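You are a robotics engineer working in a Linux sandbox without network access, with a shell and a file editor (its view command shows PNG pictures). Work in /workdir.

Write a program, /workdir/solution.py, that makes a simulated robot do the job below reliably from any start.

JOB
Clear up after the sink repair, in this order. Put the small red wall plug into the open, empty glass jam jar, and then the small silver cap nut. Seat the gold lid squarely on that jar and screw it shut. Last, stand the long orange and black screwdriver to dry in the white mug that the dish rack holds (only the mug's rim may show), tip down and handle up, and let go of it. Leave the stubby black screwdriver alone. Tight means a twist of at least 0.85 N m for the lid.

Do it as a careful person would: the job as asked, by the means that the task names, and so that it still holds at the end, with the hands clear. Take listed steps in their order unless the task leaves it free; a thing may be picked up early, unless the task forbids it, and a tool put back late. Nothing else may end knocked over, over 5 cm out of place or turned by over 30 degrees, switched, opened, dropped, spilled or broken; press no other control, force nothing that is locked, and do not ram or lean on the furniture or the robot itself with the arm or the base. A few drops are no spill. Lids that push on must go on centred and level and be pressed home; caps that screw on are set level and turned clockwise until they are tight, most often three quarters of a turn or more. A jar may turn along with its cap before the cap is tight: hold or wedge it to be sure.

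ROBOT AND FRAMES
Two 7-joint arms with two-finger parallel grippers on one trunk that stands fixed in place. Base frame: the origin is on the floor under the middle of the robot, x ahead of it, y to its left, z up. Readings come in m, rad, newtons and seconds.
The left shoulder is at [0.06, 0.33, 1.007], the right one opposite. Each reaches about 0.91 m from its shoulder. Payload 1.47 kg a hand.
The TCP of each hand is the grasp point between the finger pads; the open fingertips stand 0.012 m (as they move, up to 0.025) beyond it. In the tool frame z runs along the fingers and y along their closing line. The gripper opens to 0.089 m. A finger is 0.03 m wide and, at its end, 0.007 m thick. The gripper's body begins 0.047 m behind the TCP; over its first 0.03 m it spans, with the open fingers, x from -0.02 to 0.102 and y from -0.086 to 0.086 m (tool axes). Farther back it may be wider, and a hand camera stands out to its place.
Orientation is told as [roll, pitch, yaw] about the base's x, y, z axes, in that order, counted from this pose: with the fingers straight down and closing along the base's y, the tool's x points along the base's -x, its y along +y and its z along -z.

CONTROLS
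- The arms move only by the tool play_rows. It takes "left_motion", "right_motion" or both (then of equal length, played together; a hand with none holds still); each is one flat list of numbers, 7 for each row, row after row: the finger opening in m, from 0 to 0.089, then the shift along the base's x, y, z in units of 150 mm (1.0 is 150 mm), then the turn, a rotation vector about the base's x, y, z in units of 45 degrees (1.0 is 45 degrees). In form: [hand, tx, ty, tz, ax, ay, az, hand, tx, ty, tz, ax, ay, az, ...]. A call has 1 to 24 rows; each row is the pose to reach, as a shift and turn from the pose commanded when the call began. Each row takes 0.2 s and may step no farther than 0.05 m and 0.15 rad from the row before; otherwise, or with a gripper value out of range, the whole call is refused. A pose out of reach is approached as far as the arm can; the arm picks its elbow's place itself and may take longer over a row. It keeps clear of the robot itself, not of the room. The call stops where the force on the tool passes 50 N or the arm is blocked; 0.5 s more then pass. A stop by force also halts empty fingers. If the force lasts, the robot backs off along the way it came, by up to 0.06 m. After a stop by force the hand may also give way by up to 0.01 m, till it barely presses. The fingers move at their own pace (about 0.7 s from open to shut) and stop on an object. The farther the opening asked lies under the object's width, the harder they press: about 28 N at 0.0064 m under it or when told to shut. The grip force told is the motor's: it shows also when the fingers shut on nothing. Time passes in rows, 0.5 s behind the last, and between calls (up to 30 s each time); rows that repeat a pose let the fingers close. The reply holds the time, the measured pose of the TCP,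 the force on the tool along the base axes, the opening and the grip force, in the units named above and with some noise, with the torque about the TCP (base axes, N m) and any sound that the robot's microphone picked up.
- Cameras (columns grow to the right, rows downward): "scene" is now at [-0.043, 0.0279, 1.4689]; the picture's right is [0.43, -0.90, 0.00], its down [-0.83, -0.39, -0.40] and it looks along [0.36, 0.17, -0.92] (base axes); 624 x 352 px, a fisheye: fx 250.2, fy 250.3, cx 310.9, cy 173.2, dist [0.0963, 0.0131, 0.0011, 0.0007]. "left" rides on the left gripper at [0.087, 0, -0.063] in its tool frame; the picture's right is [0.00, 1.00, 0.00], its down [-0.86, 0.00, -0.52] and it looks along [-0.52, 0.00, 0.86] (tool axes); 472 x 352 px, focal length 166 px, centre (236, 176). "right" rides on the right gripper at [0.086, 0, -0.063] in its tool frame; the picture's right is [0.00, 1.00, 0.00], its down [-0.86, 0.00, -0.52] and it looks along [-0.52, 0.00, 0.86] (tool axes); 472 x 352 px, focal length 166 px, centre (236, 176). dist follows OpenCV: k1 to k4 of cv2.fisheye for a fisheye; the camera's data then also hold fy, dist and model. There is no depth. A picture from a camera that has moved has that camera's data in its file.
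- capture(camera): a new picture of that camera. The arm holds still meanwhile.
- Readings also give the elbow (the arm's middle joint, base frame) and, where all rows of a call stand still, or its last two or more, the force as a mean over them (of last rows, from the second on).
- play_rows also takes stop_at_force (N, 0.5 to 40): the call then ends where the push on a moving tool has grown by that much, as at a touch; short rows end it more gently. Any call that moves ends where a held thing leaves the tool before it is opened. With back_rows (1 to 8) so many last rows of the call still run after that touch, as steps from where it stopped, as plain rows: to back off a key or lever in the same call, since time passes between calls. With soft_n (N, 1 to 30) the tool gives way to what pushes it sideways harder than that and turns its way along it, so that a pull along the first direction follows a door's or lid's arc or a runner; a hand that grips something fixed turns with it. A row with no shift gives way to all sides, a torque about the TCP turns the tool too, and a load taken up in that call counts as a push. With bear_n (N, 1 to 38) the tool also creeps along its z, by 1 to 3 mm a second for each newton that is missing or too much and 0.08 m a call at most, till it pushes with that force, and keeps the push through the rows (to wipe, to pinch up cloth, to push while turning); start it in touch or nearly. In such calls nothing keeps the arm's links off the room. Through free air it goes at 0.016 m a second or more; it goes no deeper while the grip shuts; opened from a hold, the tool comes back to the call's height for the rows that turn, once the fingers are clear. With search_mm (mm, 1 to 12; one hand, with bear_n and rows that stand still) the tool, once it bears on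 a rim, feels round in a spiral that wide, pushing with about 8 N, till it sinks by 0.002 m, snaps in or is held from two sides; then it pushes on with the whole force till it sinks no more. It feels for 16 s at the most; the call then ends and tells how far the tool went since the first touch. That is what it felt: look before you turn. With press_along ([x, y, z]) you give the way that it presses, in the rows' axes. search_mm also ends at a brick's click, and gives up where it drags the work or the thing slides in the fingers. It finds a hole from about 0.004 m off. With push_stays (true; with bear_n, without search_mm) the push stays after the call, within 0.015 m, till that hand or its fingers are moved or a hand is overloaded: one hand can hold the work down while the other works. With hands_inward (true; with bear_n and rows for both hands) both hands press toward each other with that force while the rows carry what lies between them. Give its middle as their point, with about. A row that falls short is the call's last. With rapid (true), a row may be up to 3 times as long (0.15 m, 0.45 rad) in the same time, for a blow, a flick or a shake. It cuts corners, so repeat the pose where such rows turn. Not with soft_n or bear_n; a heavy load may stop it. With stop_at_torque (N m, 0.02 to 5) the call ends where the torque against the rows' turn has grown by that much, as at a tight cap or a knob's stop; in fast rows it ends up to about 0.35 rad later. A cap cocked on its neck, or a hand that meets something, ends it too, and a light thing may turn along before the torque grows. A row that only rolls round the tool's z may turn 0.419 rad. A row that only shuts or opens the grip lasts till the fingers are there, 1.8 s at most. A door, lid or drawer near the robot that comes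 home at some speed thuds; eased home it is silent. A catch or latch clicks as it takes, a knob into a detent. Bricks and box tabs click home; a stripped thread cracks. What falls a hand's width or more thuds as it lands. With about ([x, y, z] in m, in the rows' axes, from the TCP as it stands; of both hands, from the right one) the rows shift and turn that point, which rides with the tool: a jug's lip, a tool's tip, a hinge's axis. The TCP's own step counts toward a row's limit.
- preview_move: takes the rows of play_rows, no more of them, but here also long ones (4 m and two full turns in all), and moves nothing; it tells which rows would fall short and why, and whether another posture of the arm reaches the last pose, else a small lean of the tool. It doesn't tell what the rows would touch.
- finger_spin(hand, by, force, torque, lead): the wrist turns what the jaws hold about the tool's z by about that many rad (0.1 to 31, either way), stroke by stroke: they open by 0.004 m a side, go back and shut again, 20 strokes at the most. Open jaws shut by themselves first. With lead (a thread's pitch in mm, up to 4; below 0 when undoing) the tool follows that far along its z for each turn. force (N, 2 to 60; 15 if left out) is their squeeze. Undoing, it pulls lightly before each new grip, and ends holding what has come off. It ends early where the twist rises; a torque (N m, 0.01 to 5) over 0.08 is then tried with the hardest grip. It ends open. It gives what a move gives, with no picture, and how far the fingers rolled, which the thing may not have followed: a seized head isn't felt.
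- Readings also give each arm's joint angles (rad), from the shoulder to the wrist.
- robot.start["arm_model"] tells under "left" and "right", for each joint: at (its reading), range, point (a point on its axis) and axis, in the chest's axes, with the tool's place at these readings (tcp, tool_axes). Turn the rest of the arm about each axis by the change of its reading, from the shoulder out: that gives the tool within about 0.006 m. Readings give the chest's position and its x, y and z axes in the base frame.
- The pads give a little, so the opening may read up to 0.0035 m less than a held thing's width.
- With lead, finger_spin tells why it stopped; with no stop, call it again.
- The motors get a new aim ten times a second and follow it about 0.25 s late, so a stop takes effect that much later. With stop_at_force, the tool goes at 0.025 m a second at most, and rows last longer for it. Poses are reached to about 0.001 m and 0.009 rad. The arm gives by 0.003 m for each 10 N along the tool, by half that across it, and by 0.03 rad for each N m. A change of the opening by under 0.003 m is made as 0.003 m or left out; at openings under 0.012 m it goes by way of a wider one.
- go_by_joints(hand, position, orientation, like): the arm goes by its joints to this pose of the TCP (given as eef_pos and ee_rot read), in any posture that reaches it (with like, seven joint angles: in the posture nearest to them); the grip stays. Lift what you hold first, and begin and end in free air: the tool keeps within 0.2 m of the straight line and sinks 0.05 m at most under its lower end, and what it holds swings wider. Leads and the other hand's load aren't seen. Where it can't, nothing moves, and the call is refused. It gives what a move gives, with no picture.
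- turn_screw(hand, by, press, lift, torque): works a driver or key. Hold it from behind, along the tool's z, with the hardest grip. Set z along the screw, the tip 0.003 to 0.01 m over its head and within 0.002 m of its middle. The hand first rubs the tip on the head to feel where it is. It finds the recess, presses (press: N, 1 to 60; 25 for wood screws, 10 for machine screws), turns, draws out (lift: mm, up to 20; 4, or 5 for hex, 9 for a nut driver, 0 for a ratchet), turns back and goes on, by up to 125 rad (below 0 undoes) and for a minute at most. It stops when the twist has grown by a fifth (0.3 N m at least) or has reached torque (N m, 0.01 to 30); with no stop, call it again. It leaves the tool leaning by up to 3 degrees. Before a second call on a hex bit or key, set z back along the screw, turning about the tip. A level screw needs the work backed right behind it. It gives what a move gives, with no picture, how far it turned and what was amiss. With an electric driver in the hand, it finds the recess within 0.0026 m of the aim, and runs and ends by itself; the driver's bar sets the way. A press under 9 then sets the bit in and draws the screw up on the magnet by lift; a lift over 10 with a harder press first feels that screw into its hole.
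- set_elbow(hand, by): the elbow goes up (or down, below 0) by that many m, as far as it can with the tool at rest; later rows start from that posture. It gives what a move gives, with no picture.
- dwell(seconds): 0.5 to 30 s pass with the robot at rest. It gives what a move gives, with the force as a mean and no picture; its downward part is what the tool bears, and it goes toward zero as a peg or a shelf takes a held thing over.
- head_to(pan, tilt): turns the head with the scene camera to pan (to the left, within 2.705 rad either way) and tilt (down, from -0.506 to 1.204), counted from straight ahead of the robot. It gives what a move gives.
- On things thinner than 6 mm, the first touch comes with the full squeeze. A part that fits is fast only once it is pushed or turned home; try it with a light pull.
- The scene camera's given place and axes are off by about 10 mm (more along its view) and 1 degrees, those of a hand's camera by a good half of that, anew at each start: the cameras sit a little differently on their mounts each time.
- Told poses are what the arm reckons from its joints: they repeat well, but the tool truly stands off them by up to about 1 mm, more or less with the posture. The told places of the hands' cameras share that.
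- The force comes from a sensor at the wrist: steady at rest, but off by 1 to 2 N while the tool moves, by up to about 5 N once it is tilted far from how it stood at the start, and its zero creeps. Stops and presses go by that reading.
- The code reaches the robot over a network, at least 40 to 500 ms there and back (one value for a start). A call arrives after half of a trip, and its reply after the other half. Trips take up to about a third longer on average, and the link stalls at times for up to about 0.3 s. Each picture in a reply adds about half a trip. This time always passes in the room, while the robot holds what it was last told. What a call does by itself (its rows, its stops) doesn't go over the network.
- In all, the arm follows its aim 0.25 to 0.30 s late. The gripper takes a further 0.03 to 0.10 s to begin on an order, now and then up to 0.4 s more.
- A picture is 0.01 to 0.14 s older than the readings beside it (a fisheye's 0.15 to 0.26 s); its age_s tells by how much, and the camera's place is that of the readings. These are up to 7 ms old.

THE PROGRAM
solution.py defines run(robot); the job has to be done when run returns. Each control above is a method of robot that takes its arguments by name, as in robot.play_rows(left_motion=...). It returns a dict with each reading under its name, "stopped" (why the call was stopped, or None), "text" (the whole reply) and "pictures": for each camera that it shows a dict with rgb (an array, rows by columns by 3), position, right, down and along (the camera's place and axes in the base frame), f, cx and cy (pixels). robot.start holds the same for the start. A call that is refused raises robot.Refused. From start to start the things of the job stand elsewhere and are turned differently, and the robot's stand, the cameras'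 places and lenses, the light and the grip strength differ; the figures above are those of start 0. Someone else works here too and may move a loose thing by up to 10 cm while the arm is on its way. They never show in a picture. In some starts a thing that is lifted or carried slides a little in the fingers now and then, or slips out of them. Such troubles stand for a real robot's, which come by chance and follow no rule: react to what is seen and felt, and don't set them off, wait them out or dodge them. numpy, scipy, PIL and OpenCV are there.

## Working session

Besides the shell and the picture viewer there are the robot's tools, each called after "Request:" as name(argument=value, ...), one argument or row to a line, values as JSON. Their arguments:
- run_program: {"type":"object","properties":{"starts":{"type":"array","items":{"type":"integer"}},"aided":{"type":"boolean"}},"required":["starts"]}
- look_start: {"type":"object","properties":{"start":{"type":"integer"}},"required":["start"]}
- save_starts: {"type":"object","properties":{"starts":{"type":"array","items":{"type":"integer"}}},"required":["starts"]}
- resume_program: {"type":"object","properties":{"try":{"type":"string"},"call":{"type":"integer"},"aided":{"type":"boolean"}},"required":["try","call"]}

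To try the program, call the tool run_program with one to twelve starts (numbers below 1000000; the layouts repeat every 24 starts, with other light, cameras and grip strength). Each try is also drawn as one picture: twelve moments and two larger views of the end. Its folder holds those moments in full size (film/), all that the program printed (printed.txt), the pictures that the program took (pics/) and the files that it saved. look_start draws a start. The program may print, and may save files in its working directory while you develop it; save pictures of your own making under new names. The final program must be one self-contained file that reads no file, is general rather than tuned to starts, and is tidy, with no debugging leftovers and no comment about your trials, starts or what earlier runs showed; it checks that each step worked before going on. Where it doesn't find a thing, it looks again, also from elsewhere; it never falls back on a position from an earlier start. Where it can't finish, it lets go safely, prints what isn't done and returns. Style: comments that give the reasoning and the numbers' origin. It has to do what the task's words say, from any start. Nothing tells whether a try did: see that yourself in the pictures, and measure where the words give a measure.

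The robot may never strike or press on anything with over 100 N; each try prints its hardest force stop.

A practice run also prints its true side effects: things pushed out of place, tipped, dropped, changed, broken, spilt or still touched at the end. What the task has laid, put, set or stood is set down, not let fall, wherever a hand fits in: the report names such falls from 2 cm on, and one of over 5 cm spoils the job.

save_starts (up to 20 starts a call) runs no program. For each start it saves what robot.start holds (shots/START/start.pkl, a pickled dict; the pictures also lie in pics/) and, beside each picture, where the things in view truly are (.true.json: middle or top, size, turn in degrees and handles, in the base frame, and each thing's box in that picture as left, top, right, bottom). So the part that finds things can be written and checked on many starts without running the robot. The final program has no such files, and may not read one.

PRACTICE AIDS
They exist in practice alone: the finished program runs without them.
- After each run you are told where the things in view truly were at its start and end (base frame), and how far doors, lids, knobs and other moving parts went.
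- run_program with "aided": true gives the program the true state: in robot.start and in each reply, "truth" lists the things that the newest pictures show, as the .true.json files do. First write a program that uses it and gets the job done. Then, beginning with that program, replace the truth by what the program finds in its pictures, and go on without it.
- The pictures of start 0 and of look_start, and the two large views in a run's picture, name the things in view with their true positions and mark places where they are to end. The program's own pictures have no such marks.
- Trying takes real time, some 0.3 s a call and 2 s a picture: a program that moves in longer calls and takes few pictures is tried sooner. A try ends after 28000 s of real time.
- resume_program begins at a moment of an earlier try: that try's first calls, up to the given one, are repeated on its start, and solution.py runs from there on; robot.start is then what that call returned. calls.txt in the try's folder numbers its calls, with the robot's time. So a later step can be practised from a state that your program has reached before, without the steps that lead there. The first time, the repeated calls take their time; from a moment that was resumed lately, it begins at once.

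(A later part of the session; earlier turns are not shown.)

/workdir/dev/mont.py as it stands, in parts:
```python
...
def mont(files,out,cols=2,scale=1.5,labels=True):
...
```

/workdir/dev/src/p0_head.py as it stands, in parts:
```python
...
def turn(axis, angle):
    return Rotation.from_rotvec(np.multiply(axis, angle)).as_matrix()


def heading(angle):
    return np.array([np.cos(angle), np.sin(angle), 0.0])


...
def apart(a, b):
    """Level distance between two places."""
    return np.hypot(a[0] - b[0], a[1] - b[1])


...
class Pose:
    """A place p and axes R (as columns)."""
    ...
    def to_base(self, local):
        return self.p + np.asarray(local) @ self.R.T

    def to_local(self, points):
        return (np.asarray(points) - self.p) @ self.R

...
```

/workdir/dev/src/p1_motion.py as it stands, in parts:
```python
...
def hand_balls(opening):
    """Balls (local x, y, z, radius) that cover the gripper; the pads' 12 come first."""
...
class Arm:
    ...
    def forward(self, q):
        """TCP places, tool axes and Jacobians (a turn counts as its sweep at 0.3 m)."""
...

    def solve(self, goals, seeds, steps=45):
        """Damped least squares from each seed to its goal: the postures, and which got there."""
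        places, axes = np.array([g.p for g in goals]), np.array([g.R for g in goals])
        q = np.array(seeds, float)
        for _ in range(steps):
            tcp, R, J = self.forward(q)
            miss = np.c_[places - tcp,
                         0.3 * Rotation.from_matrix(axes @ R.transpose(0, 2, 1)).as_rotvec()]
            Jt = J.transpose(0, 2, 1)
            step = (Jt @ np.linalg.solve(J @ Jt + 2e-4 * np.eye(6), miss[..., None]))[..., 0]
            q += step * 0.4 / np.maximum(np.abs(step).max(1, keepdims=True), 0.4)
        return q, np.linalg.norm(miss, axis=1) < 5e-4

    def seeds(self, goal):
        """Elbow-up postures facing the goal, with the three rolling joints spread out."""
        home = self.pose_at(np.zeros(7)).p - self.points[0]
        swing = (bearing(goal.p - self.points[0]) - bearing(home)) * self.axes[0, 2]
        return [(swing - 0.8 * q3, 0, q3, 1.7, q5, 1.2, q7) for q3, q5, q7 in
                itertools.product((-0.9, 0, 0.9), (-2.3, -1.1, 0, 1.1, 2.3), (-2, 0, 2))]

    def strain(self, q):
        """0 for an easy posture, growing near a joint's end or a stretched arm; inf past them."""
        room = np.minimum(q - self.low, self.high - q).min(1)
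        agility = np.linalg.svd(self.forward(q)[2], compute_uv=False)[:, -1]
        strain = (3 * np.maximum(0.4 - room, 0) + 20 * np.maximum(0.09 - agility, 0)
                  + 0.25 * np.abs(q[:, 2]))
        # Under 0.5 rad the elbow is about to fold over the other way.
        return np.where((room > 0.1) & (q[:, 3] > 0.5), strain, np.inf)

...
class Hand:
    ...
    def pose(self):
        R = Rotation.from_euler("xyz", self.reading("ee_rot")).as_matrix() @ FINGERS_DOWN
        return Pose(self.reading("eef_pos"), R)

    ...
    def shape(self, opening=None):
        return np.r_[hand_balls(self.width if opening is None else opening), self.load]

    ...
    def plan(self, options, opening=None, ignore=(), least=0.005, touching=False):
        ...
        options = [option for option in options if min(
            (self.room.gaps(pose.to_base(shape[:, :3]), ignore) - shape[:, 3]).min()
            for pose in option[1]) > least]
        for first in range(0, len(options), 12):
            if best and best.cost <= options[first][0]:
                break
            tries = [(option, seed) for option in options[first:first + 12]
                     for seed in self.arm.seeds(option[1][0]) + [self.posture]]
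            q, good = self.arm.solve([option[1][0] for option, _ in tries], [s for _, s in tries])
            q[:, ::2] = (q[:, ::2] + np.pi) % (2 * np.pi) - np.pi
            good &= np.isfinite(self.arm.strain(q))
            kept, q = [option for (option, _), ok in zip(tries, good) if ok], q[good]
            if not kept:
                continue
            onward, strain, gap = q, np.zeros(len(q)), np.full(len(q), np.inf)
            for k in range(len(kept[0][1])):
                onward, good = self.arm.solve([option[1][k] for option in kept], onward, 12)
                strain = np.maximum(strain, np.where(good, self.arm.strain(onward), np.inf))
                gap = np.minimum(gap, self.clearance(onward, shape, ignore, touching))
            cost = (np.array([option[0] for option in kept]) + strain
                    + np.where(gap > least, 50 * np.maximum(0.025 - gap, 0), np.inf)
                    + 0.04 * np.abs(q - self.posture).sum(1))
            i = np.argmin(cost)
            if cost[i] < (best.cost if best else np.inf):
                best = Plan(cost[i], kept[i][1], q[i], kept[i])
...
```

```bash
cd /workdir; python3 dev/fake.py 11 2>&1 | head -12; python3 - <<'E'
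import pickle,sys,cv2
sys.path.insert(0,'dev'); from mont import mont
L=pickle.load(open('runs/011_start4/log.pkl','rb'))
mont([l[2]['rgb'][...,::-1] for l in L],'/tmp/m.png',4,1.0)
print({k:(v if k!='rgb' else v.dtype) for k,v in L[0][2].items()})
E
```

```text
go right [ 0.33 -0.52  1.2 ] [ 0.9  -0.8  -0.75  1.7  -0.58  2.03 -2.41]
go left [0.435 0.19  1.168] [-1.03 -0.18  1.14  1.51  0.28  1.89 -0.13]
go left [0.5  0.15 1.17] [-1.57 -0.2   1.78  1.38  0.2   1.72 -2.8 ]
go left [0.45 0.12 1.12] [-1.64  0.53  2.22  1.98 -0.1   1.24 -2.2 ]
go left [0.574 0.261 1.178] [-2.07 -0.6   1.41  1.35  1.03  1.91 -2.03]
go left [0.47 0.04 1.13] [-2.11 -1.51  0.42  1.39  2.04  2.75 -1.88]
go left [0.45 0.04 1.13] [-1.91 -1.6   0.42  1.65  1.8   2.58 -0.72]
go left [0.49 0.12 1.16] [-2.   -1.69  0.34  1.8   1.71  2.39 -0.35]
go left [0.461 0.113 1.181] [-2.07 -1.56  0.26  1.56  1.63  2.58  0.33]
go left [0.47 0.08 1.13] [-2.01 -1.49  0.48  1.37  1.61  2.6   0.94]
go left [0.493 0.097 1.207] [-2.05 -1.6   0.26  1.69  1.83  2.41  0.25]
go left [0.523 0.099 1.243] [-1.94 -1.77  0.35  2.08  2.09  2.06 -0.52]
{'position': array([0.414 , 0.142 , 1.2324]), 'right': array([-0.1028,  0.9947, -0.0012]), 'down': array([0.8494, 0.0884, 0.5204]), 'along': array([ 0.5177,  0.0525, -0.8539]), 'f': 166.4, 'cx': 236.0, 'cy': 176.0, 'age_s': 0.025, 'rgb': dtype('uint8')}
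```

View /tmp/m.png

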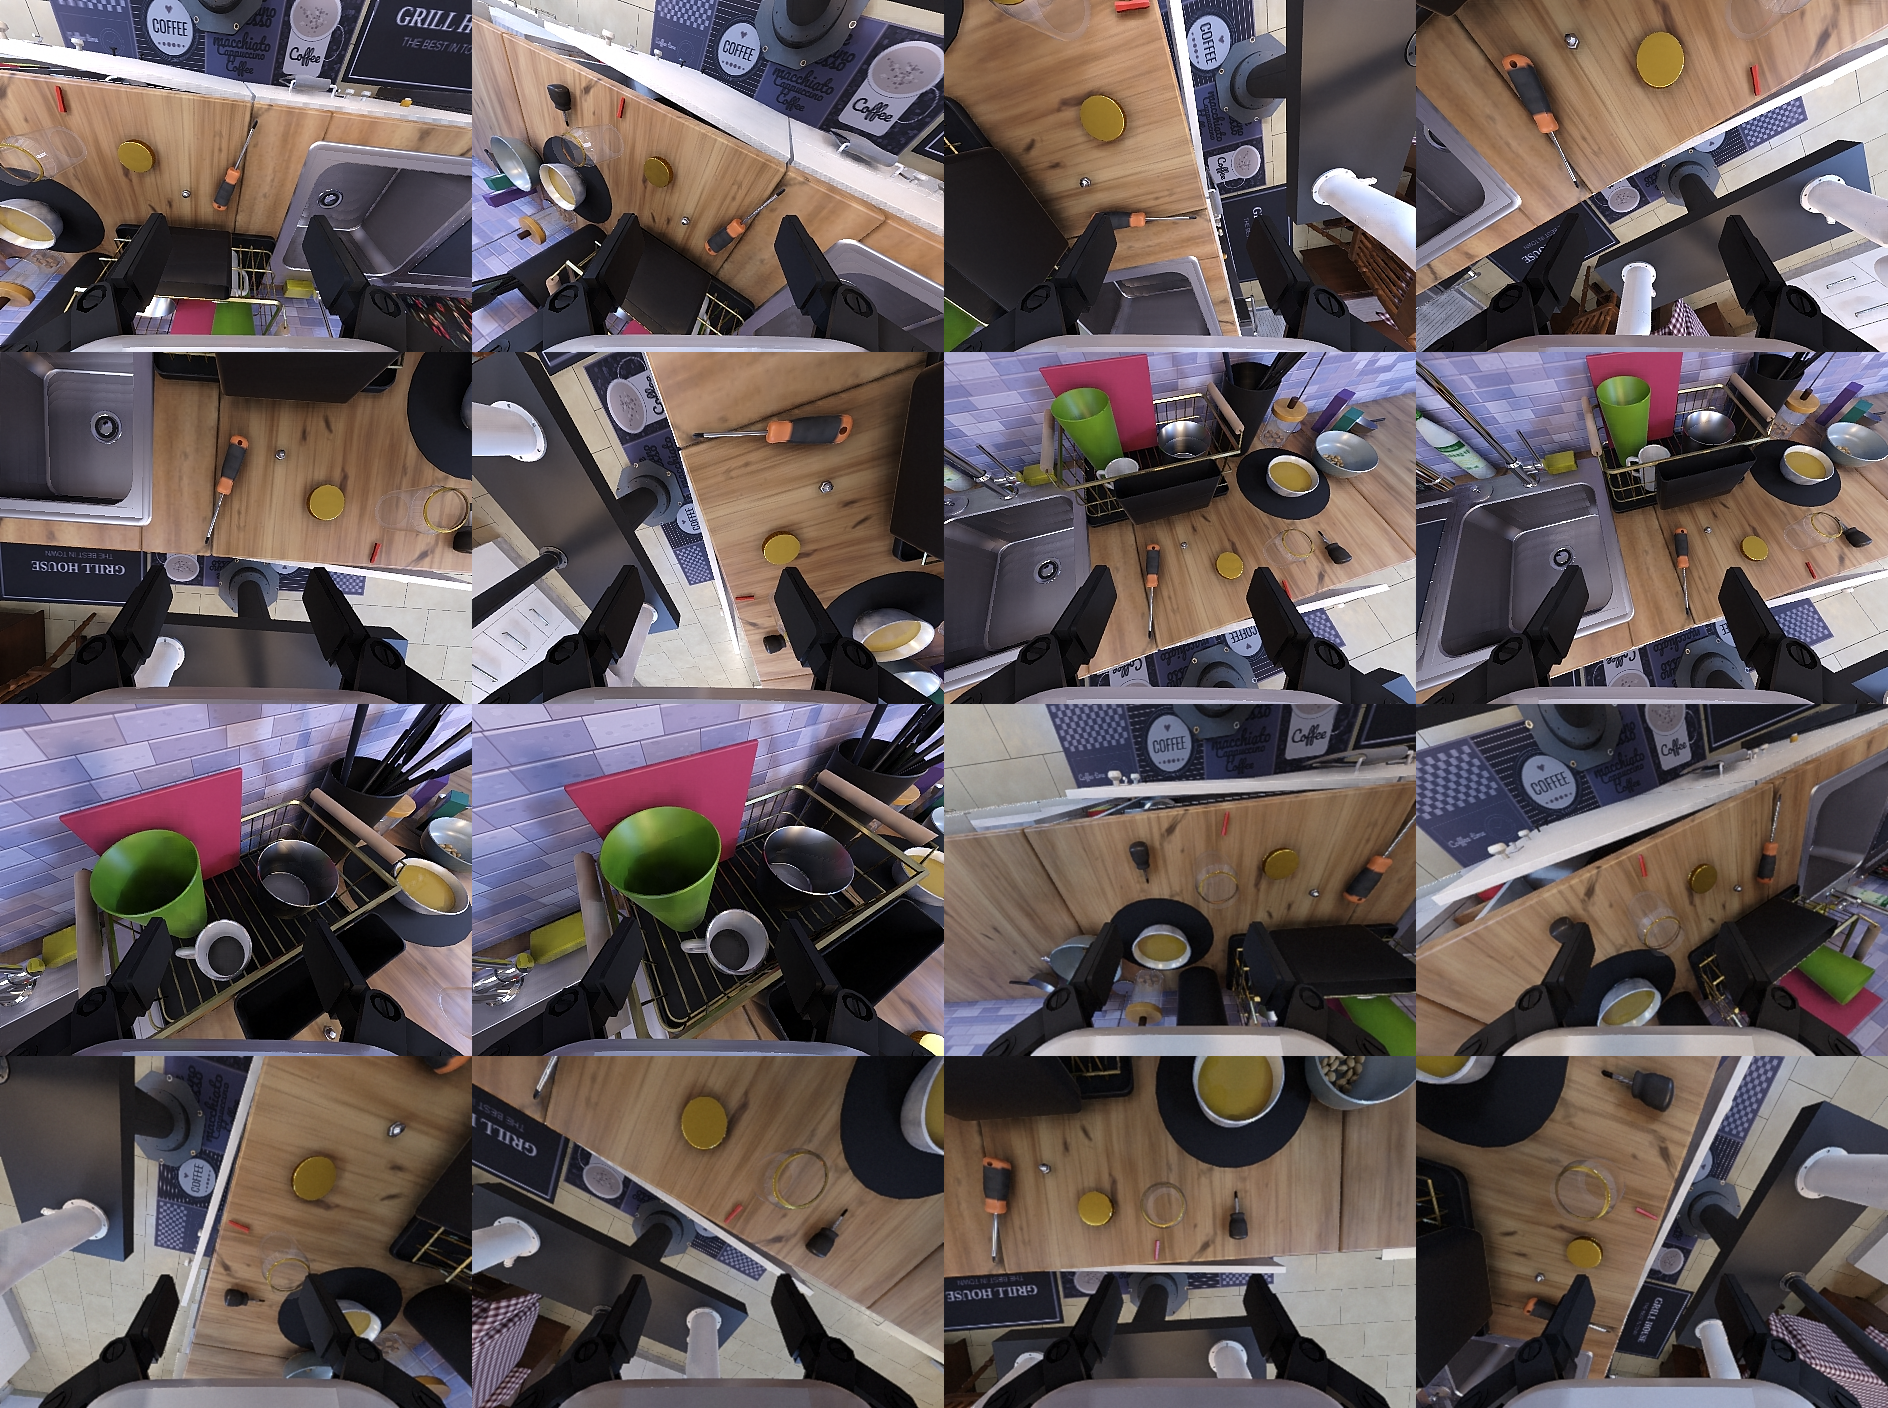

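```bash
cd /workdir/dev/src; python3 - <<'E'
s=open('p1_motion.py').read()
old=s[s.index("    def solve(self, goals"):s.index("    def seeds(self")]
new='''    def solve(self, goals, seeds, steps=12, easing=0):
        """Damped least squares from each seed to its goal: the postures, and which got there.

        In the first `easing` steps the spare joint is used to get away from the joints' ends.
        """
        places, axes = np.array([g.p for g in goals]), np.array([g.R for g in goals])
        q = np.array(seeds, float)
        for k in range(easing + steps):
            tcp, R, J = self.forward(q)
            miss = np.c_[places - tcp,
                         0.3 * Rotation.from_matrix(axes @ R.transpose(0, 2, 1)).as_rotvec()]
            ease = (np.clip(q, self.low + 0.55, self.high - 0.55) - q)[..., None] * (k < easing)
            Jt = J.transpose(0, 2, 1)
            step = ease + Jt @ np.linalg.solve(J @ Jt + 2e-4 * np.eye(6), miss[..., None] - J @ ease)
            q += step[..., 0] * 0.4 / np.maximum(np.abs(step).max(1), 0.4)
            if k < easing:
                q[:, ::2] = (q[:, ::2] + np.pi) % (2 * np.pi) - np.pi
        return q, np.linalg.norm(miss, axis=1) < 5e-4

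'''
s=s.replace(old,new)
s=s.replace('''            q, good = self.arm.solve([option[1][0] for option, _ in tries], [s for _, s in tries])
            q[:, ::2] = (q[:, ::2] + np.pi) % (2 * np.pi) - np.pi
''','''            q, good = self.arm.solve([option[1][0] for option, _ in tries],
                                     [seed for _, seed in tries], easing=35)
''')
s=s.replace("kept], onward, 12)","kept], onward)")
s=s.replace("itertools.product((-0.9, 0, 0.9), (-2.3, -1.1, 0, 1.1, 2.3), (-2, 0, 2))]","itertools.product((-1.2, -0.6, 0, 0.6, 1.2), (-2.2, 0, 2.2), (-2, 0, 2))]")
s=s.replace('''        # Under 0.5 rad the elbow is about to fold over the other way.
        return np.where((room > 0.1) & (q[:, 3] > 0.5), strain, np.inf)''','''        # The elbow stays up and in front, and bent: at 0.5 rad the arm is about straight.
        usual = (q[:, 1] > -1.3) & (np.abs(q[:, 2]) < 2) & (q[:, 3] > 0.5)
        return np.where((room > 0.1) & usual, strain, np.inf)''')
open('p1_motion.py','w').write(s)
E
cat > p2_view.py <<'E'

# ---------------------------------------------------------------- pictures

def ramp(values, none, full):
    """0 at `none`, 1 at `full` and beyond, straight in between."""
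    return np.clip((values - none) / (full - none), 0, 1)


def blur(image, sigma):
    return cv2.GaussianBlur(np.float32(image), (0, 0), sigma)


def grid(x0, x1, y0, y1, z, cell):
    """The points of a level grid; rows run along x and columns along y."""
    x, y = np.meshgrid(np.arange(x0, x1, cell), np.arange(y0, y1, cell), indexing="ij")
    return np.stack([x, y, np.full_like(x, z)], -1)


class View:
    """One hand-camera picture with its geometry and colours.

    Colours are logs of channel ratios, taken relative to the counter's wood in the same
    picture. That cancels each camera's own brightness and colour cast.
    """

    def __init__(self, picture, mount, top, robot_balls):
        axes = np.transpose([picture["right"], picture["down"], picture["along"]])
        self.told = Pose(picture["position"], Rotation.from_matrix(axes).as_matrix())
        self.f = picture["f"]
        self.centre = np.array([picture["cx"], picture["cy"]]) - 0.5
        self.remount(mount)
        logs = np.log(np.float32(picture["rgb"]) + 8)    # + 8 tames the grain in the dark
        pixels = np.stack(np.indices(logs.shape[:2])[::-1], -1)
        self.open = np.float32(~self.hidden(pixels, *robot_balls))
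        red, yellow = logs[..., 0] - logs[..., 1], logs[..., 1] - logs[..., 2]
        light = logs.mean(2)
        # Wood is brownish under any cast, and fills most of the counter's front strip.
        x, y, _ = np.moveaxis(self.on_plane(pixels, top), -1, 0)
        wood = ((self.open > 0) & (red > 0.1) & (red < 0.6) & (yellow > 0) & (yellow < 0.7)
                & (x > 0.3) & (x < 0.8) & (np.abs(y) < 0.6))
        if wood.sum() < 200:
            wood = self.open > 0
        self.red, self.yellow, self.light = (c - np.median(c[wood]) for c in (red, yellow, light))
        self.wood_colour = [np.median(c[wood]) for c in (red, yellow, light)]
        self.wood = self.open * (ramp(np.abs(self.red), 0.2, 0.12) * ramp(self.light, -1.3, -0.9)
                                 * ramp(np.abs(self.yellow), 0.3, 0.2))

    def remount(self, mount):
        """Correct the told pose by a shift and a rotation vector in the camera's axes."""
        self.pose = Pose(self.told.to_base(mount[:3]), self.told.R @ turn(mount[3:6], 1))

    def rays(self, pixels):
        flat = (pixels - self.centre) / self.f
        return np.concatenate([flat, np.ones_like(flat[..., :1])], -1) @ self.pose.R.T

    def on_plane(self, pixels, z):
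        rays = self.rays(pixels)
        return self.pose.p + rays * (z - self.pose.p[2]) / np.minimum(rays[..., 2:], -1e-3)

    def project(self, points):
        local = self.pose.to_local(points)
        return self.centre + self.f * local[..., :2] / np.maximum(local[..., 2:], 1e-4)

    def hidden(self, pixels, centres, radii):
        """Which pixels show the robot itself (worked out for every second pixel)."""
        rays = self.rays(pixels[::2, ::2])
        rays /= np.linalg.norm(rays, axis=-1, keepdims=True)
        toward = centres - self.pose.p
        far = np.linalg.norm(toward, axis=1)
        seen = far > radii + 0.012      # leaves out the camera's own box
        limit = np.sqrt(far[seen] ** 2 - (radii[seen] + 0.003) ** 2)
        hit = np.uint8((np.float32(rays) @ np.float32(toward[seen].T) > limit).any(-1))
        hit = cv2.morphologyEx(hit, cv2.MORPH_CLOSE, np.ones((9, 9)))
        return cv2.resize(hit, pixels.shape[1::-1]) > 0

    def at(self, image, points):
        """An image's values where the points (rows by columns by 3) show; 0 outside it."""
        pixels = np.float32(np.clip(self.project(points), -9, 9999))
        return cv2.remap(np.float32(image), pixels[..., 0], pixels[..., 1], cv2.INTER_LINEAR)


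def matched_patches(first, second, usable, search):
    """Pairs of (row, column) at which two level maps show the same 21-cell patch of grain."""
    edge = 11 + search
    mask = np.zeros_like(usable)
    mask[edge:-edge, edge:-edge] = usable[edge:-edge, edge:-edge]
    corners = cv2.goodFeaturesToTrack(first, 60, 0.01, 10, mask=mask, blockSize=15)
    for col, row in ([] if corners is None else corners[:, 0].astype(int)):
        fit = cv2.matchTemplate(second[row - edge + 1:row + edge, col - edge + 1:col + edge],
                                first[row - 10:row + 11, col - 10:col + 11], cv2.TM_CCOEFF_NORMED)
        i, j = np.unravel_index(fit.argmax(), fit.shape)
        if fit[i, j] < 0.72 or min(i, j) == 0 or max(i, j) == 2 * search:
            continue
        # A paraboloid through the peak gives fractions of a cell. Straight grain has a
        # flat peak along the grain, and tells nothing.
        n = fit[i - 1:i + 2, j - 1:j + 2]
        slope = np.array([n[2, 1] - n[0, 1], n[1, 2] - n[1, 0]]) / 2
        mixed = (n[0, 2] + n[2, 0] - n[0, 0] - n[2, 2]) / 4
        bend = np.array([[2 * n[1, 1] - n[0, 1] - n[2, 1], mixed],
                         [mixed, 2 * n[1, 1] - n[1, 0] - n[1, 2]]])
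        if np.linalg.eigvalsh(bend)[0] > 0.01:
            yield (row, col), (row + i - search, col + j - search) + np.linalg.solve(bend, slope)


def calibrate(views, top):
    """A camera's mounting error and the counter's height, from views of the wood grain.

    With both right, all views agree on where each patch of grain lies. Returns them
    with the number of patches that agree to a millimetre.
    """
    cell, guess, agreeing = 0.00125, np.r_[np.zeros(6), top], 0
    # The told pose may be 10 mm and a degree off, so the first search is wide.
    for search in (20, 6, 3):
        points = grid(0.28, 0.78, -0.55, 0.4, guess[6], cell)
        maps, usable, pairs = [], [], []
        for view in views:
            view.remount(guess)
            grain = view.at(view.light, points)
            maps.append(blur(grain, 1) - blur(grain, 5))
            wood = cv2.morphologyEx(view.wood, cv2.MORPH_CLOSE, np.ones((3, 3)))
            usable.append(cv2.erode(np.uint8(view.at(wood, points) > 0.3), np.ones((25, 25))))
        for a, b in itertools.combinations(range(len(views)), 2):
            found = list(matched_patches(maps[a], maps[b], usable[a] & usable[b], search))
            if found:
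                places = points[0, 0] + np.pad(np.array(found) * cell, ((0, 0), (0, 0), (0, 1)))
                pairs.append([(views[k], views[k].project(places[:, side]))
                              for side, k in enumerate((a, b))])
        if not pairs:
            break

        def misses(x):
            for view in views:
                view.remount(x)
            return 1000 * np.concatenate([(a.on_plane(pa, x[6]) - b.on_plane(pb, x[6]))[:, :2]
                                          for (a, pa), (b, pb) in pairs]).ravel()

        guess = least_squares(misses, guess, loss="cauchy" if agreeing else "soft_l1",
                              f_scale=0.7, x_scale=0.01).x
        agreeing = int((np.hypot(*misses(guess).reshape(-1, 2).T) < 1).sum())
    return guess[:6], guess[6], agreeing

E
cd /workdir; cat > dev/load.py <<'E'
import sys,pickle,glob,numpy as np,cv2,types,os
sys.path.insert(0,'/workdir/dev'); from mont import mont
np.set_printoptions(precision=3,suppress=True,linewidth=200)
def lib(parts=('p0_head','p1_motion','p2_view','p3_find')):
    S=types.ModuleType('S')
    for p in parts:
        f=f'/workdir/dev/src/{p}.py'
        if os.path.exists(f): exec(compile(open(f).read(),f,'exec'),S.__dict__)
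    return S
S=lib()
def view(l,mount=np.zeros(6),top=0.93):
    b=S.hand_balls(l[6]); P=S.Pose(l[4],l[5])
    v=S.View(l[2],mount,top,(P.to_base(b[:,:3]),b[:,3])); v.rgb=l[2]['rgb']; v.tag=l[0]; v.hand=l[1]; v.truth={t['name']:t for t in (l[3] or [])}
    return v
def survey(d):
    L=pickle.load(open(d+'/log.pkl','rb')); C=pickle.load(open(d+'/cal.pkl','rb'))
    V=[view(l,C[l[1]][0]) for l in L]; T={}
    for v in V: T.update(v.truth)
    return V,T
SUR=sorted(d[:-8] for d in glob.glob('/workdir/runs/01[01]_start*/log.pkl'))
E
cat > dev/t_cal.py <<'E'
from load import *
import time
for d in SUR:
    L=pickle.load(open(d+'/log.pkl','rb')); C={}
    for h in('left','right'):
        t=time.time(); V=[view(l) for l in L if l[0]=='cal' and l[1]==h]; t1=time.time()
        C[h]=S.calibrate(V,0.93); print(d[-7:],h[0],(C[h][0]*1000).round(1),round(C[h][1],4),C[h][2],'wood',np.mean([v.wood_colour for v in V],0).round(2),'t %.1f %.1f'%(t1-t,time.time()-t1))
    pickle.dump(C,open(d+'/cal.pkl','wb'))
E
cd dev; python3 t_cal.py
```

```text
_start1 l [  4.7  -5.6   1.3   2.9  -3.5 -11.2] 0.9293 333 wood [0.25 0.28 4.78] t 0.1 0.9
_start1 r [ 4.6  6.  -1.8  1.2 -0.2  8.2] 0.9289 199 wood [0.24 0.27 4.74] t 0.1 0.9
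_start2 l [-0.1 -2.   3.8 -7.9  9.1 -3.2] 0.9288 410 wood [0.27 0.3  4.62] t 0.1 1.0
_start2 r [ 0.9  3.7 10.5  5.7  1.3  9.4] 0.9296 205 wood [0.24 0.28 4.57] t 0.1 0.9
start12 l [ 4.2  1.5 -5.  -0.4 -3.8  1.5] 0.9301 242 wood [0.22 0.21 4.88] t 0.1 0.9
start12 r [ 3.5 -3.4  6.6 -0.7  1.3 -5.2] 0.9296 187 wood [0.22 0.19 4.81] t 0.1 0.9
start13 l [-1.  -0.5 -0.1 -8.4 -0.9  7.6] 0.9302 473 wood [0.25 0.24 4.79] t 0.1 0.9
start13 r [ -0.2   0.6   4.6   0.2  -1.2 -10.5] 0.9285 209 wood [0.24 0.23 4.83] t 0.1 0.9
start18 l [ 4.   0.4  0.  12.6  2.   0. ] 0.9296 245 wood [0.24 0.24 4.58] t 0.1 0.9
start18 r [-4.3 -2.3  9.5 -1.   6.8  1.4] 0.927 177 wood [0.21 0.22 4.78] t 0.1 0.9
start19 l [ 1.2 -6.9  5.8  1.2  5.6 10. ] 0.9283 197 wood [0.21 0.24 5.  ] t 0.1 1.1
start19 r [ -3.1  -0.5  10.8  -0.1   2.2 -15.4] 0.9274 180 wood [0.22 0.25 4.76] t 0.1 0.9
start20 l [-2.1 -5.5 10.1  0.3  0.1 -6.4] 0.929 419 wood [0.28 0.3  4.71] t 0.1 0.9
start20 r [ 0.7  3.8 12.5  2.6 -2.4 -6.5] 0.9297 168 wood [0.25 0.23 4.86] t 0.1 0.8
start21 l [ -0.6   0.9 -14.    4.8  -9.9   9.6] 0.9287 281 wood [0.23 0.24 4.67] t 0.1 0.9
start21 r [-2.7  1.2  0.6 -3.  -5.9  2. ] 0.9267 187 wood [0.24 0.24 4.6 ] t 0.1 0.9
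start23 l [-1.9 -2.5  4.9  2.1 13.6 -4.8] 0.9281 161 wood [0.25 0.27 4.72] t 0.1 1.0
start23 r [-1.8  2.4 -8.2  0.8 -4.8 -7.1] 0.9288 197 wood [0.26 0.28 4.59] t 0.1 1.0
_start3 l [ 3.7 -2.5  5.7 11.2 -0.2  8.4] 0.929 288 wood [0.22 0.23 4.8 ] t 0.1 0.9
_start3 r [ 3.6 -0.  -0.6 -1.4  4.  -8.8] 0.9298 164 wood [0.21 0.21 4.74] t 0.1 0.9
_start4 l [ -1.    0.2  -0.4   4.7  -4.  -11.8] 0.9295 481 wood [0.24 0.24 4.84] t 0.1 0.9
_start4 r [-1.4 -5.1 -9.9 -1.5 -5.1  5.9] 0.9287 232 wood [0.21 0.24 4.65] t 0.1 1.0
_start6 l [ 0.5  0.1  0.1 -4.1  2.6 -0.2] 0.929 362 wood [0.24 0.24 4.69] t 0.1 0.9
_start6 r [-2.5  6.2 -1.4 -5.  -0.9 10.4] 0.9291 251 wood [0.22 0.23 4.84] t 0.1 0.9
_start8 l [-2.1 -0.2 -5.2  1.4  1.9 -1.9] 0.9284 356 wood [0.21 0.28 4.58] t 0.1 1.0
_start8 r [ 1.4 -1.8 17.5 -2.4 -0.3  3.3] 0.928 106 wood [0.25 0.28 4.66] t 0.1 0.8
```

```bash
cd /workdir/dev; cat > t_col.py <<'E'
from load import *
D={}
def add(n,v,P):
    P=np.array(P,float).reshape(1,-1,3); ok=v.at(v.open,P)[0]>0.99
    if ok.mean()>0.9: D.setdefault(n,[]).append(np.median(np.stack([v.at(c,P)[0][ok] for c in(v.red,v.yellow,v.light)],1),0) if n!='wood' else np.stack([v.at(c,P)[0][ok] for c in(v.red,v.yellow,v.light)],1))
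crops={k:[] for k in('jar','lid','nut','plug')}
for d in SUR:
    V,T=survey(d)
    for k,v in enumerate(V):
        if v.tag!='cal': continue
        c=np.array(T['wall plug']['centre']); u=S.heading(np.radians(T['wall plug']['yaw']+90))
        add('plug',v,[c+u*s for s in np.linspace(-.012,.012,7)])
        c=np.array(T['cap nut']['centre']); add('nut',v,[c+0.004*S.heading(a) for a in range(6)])
        c=np.array(T['lid']['centre'])+[0,0,.008]; add('lid',v,[c+0.02*S.heading(a) for a in range(6)])
        c=np.array(T['empty jam jar']['centre']); c[2]=1.014; add('ring',v,[c+0.031*S.heading(a) for a in np.arange(0,6.28,.2)])
        t=T['cross screwdriver']; c=np.array(t['centre']); u=S.heading(np.radians(t['yaw'])); e=c-u*0.102
        for n,a,b in(('cap',.004,.018),('grip',.035,.07),('collar',.088,.1),('shaft',.12,.19)): add(n,v,[e+u*s for s in np.linspace(a,b,6)])
        c=np.array(T['stubby screwdriver']['centre']); add('stubby',v,[c+[s,0,0] for s in np.linspace(-.035,0,5)])
        for n,key,z,h in(('jar','empty jam jar',1.014,.05),('lid','lid',.944,.05),('nut','cap nut',.938,.025),('plug','wall plug',.935,.03)):
            c=T[key]['centre']; G=S.grid(c[0]-h,c[0]+h,c[1]-h,c[1]+h,z,h/35)[:70,:70]
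            if v.at(v.open,G).mean()>0.9: crops[n].append(np.uint8(v.at(v.rgb,G)))
for n,a in D.items():
    a=np.array(a); print('%-7s'%n,len(a),*[np.percentile(a[:,k],[0,5,50,95,100]).round(2) for k in range(3)])
rng=np.random.default_rng(0); ims=[]
for n,a in crops.items(): ims+=[a[i][...,::-1] for i in rng.choice(len(a),40 if n in('nut','jar') else 20,replace=False)]
mont(ims,'/tmp/m.png',20,1.3)
E
python3 t_col.py
```

```text
plug    145 [0.15 0.31 0.66 0.91 1.  ] [-0.41 -0.34 -0.12 -0.05  0.06] [-0.74 -0.66 -0.23  0.2   0.44]
nut     144 [-0.28 -0.24 -0.19 -0.14 -0.06] [-0.42 -0.37 -0.31 -0.25 -0.21] [-0.56 -0.27  0.09  0.36  0.52]
lid     153 [-0.13 -0.08 -0.02  0.05  0.08] [0.37 0.51 0.63 0.73 0.78] [-0.74 -0.58 -0.19  0.09  0.35]
cap     125 [-0.24 -0.21  0.18  0.34  0.41] [-0.35 -0.33 -0.01  0.18  0.24] [-1.29 -0.92 -0.34  0.15  0.28]
grip    126 [-0.25 -0.24 -0.19 -0.14 -0.04] [-0.38 -0.35 -0.29 -0.24 -0.19] [-1.16 -1.05 -0.72 -0.49 -0.46]
collar  133 [0.18 0.21 0.26 0.37 0.41] [-0.04  0.04  0.12  0.22  0.27] [-0.44 -0.25  0.04  0.23  0.3 ]
shaft   126 [-0.27 -0.22 -0.11  0.05  0.1 ] [-0.36 -0.32 -0.22 -0.01  0.06] [-0.81 -0.53 -0.06  0.53  0.67]
ring    100 [-0.14 -0.11 -0.05 -0.01  0.01] [-0.15 -0.11  0.13  0.28  0.35] [-0.3  -0.2   0.05  0.33  0.49]
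stubby  97 [-0.23 -0.2  -0.16 -0.11 -0.04] [-0.35 -0.33 -0.27 -0.2   0.11] [-1.11 -1.04 -0.81 -0.29  0.17]
```

View /tmp/m.png

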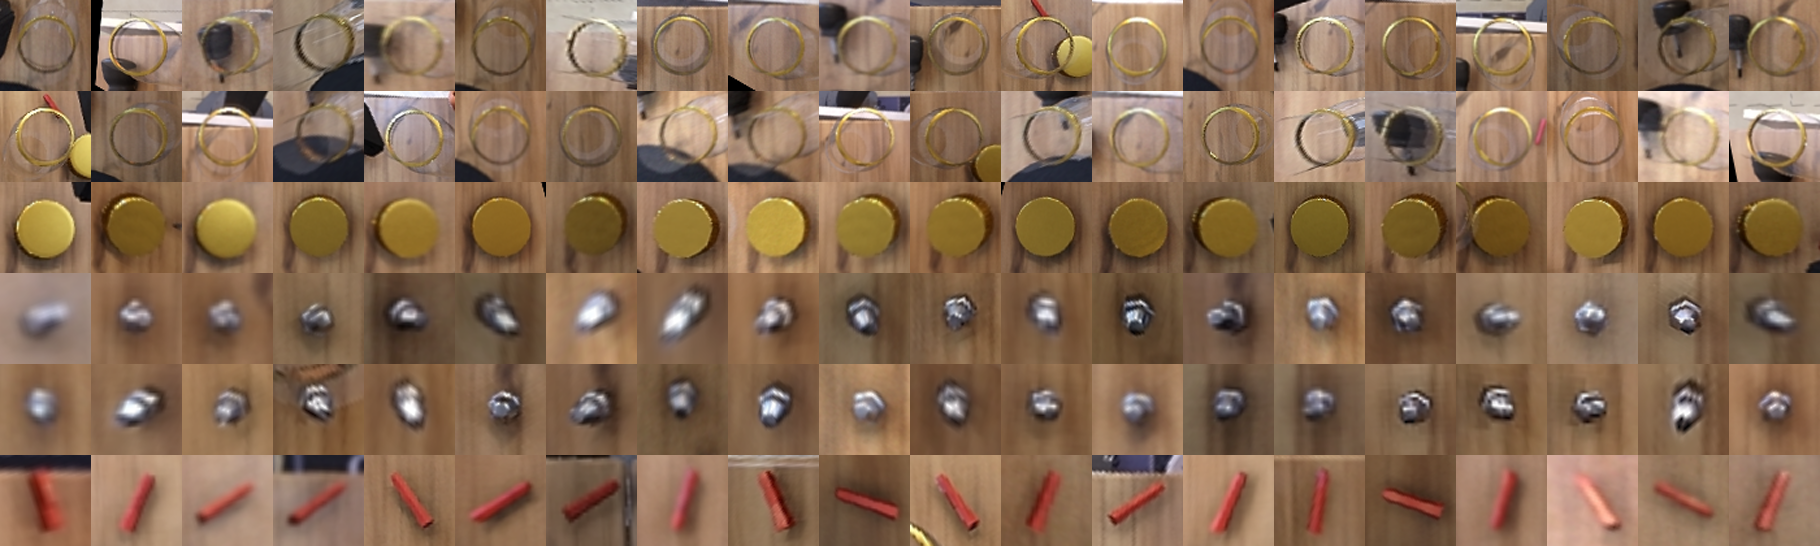

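```bash
cd /workdir/dev; cat > t_col2.py <<'E'
from load import *
sd=[];mug=[];st=[];acc=[]
for d in SUR:
    V,T=survey(d)
    t=T['cross screwdriver']; c=np.array(t['centre']); R=S.turn(S.UP,np.radians(t['yaw']))
    G=S.grid(-0.115,0.115,-0.03,0.03,0,0.001)@R.T+c
    m=np.array(T['mug']['centre'])+[-0.002,-0.014,0]
    for v in V:
        if v.tag=='cal' and v.at(v.open,G).mean()>0.98:
            sd.append(np.uint8(v.at(v.rgb,G))[...,::-1])
            if S.apart(v.pose.p,c)<0.1: acc.append(np.stack([v.at(x,G) for x in(v.red,v.yellow,v.light)],-1))
        if v.tag!='cal': mug.append(np.uint8(v.at(v.rgb,S.grid(m[0]-.07,m[0]+.07,m[1]-.07,m[1]+.07,1.051,0.001)[:140,:140]))[...,::-1])
rng=np.random.default_rng(0)
A=np.mean(acc,0); print(len(acc))
for s in range(8,225,6): print(s-115+102,A[s,26:35].mean(0).round(2),'w',((np.abs(A[s,:,0])>0.1)).sum(),end=' | ')
mont([sd[i] for i in rng.choice(len(sd),22,replace=False)],'/tmp/a.png',22,1.3); mont(mug[:36],'/tmp/b.png',12,1.02)
a,b=cv2.imread('/tmp/a.png'),cv2.imread('/tmp/b.png'); w=min(a.shape[1],b.shape[1]); cv2.imwrite('/tmp/m.png',np.vstack([a[:,:w],b[:,:w]]))
E
python3 t_col2.py
```

```text
28
-5 [ 0.12  0.05 -0.11] w 11 | 1 [ 0.31  0.18 -0.13] w 30 | 7 [ 0.37  0.17 -0.47] w 35 | 13 [ 0.1  -0.13 -0.56] w 24 | 19 [-0.16 -0.27 -0.53] w 25 | 25 [-0.19 -0.29 -0.56] w 29 | 31 [-0.19 -0.29 -0.63] w 29 | 37 [-0.19 -0.29 -0.67] w 29 | 43 [-0.19 -0.29 -0.66] w 29 | 49 [-0.19 -0.3  -0.67] w 29 | 55 [-0.19 -0.29 -0.71] w 27 | 61 [-0.19 -0.28 -0.68] w 27 | 67 [-0.17 -0.28 -0.68] w 24 | 73 [ 0.09 -0.09 -0.41] w 2 | 79 [0.24 0.1  0.1 ] w 31 | 85 [0.25 0.1  0.1 ] w 31 | 91 [0.26 0.13 0.09] w 32 | 97 [0.25 0.11 0.1 ] w 31 | 103 [ 0.09 -0.07 -0.22] w 20 | 109 [-0.1  -0.18 -0.17] w 5 | 115 [-0.11 -0.2  -0.09] w 5 | 121 [-0.11 -0.19 -0.09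] w 5 | 127 [-0.1  -0.19 -0.12] w 5 | 133 [-0.11 -0.19 -0.08] w 5 | 139 [-0.11 -0.19 -0.04] w 5 | 145 [-0.12 -0.2  -0.01] w 6 | 151 [-0.12 -0.2  -0.01] w 6 | 157 [-0.12 -0.2  -0.01] w 6 | 163 [-0.12 -0.19 -0.02] w 6 | 169 [-0.12 -0.19 -0.03] w 5 | 175 [-0.12 -0.19 -0.01] w 6 | 181 [-0.11 -0.19 -0.03] w 5 | 187 [-0.07 -0.16 -0.39] w 3 | 193 [-0.01 -0.12 -0.69] w 0 | 199 [-0.01 -0.08 -0.34] w 0 | 205 [-0.01 -0.04 -0.04] w 0 | 211 [ 0.   -0.01 -0.05] w 0 | 
```

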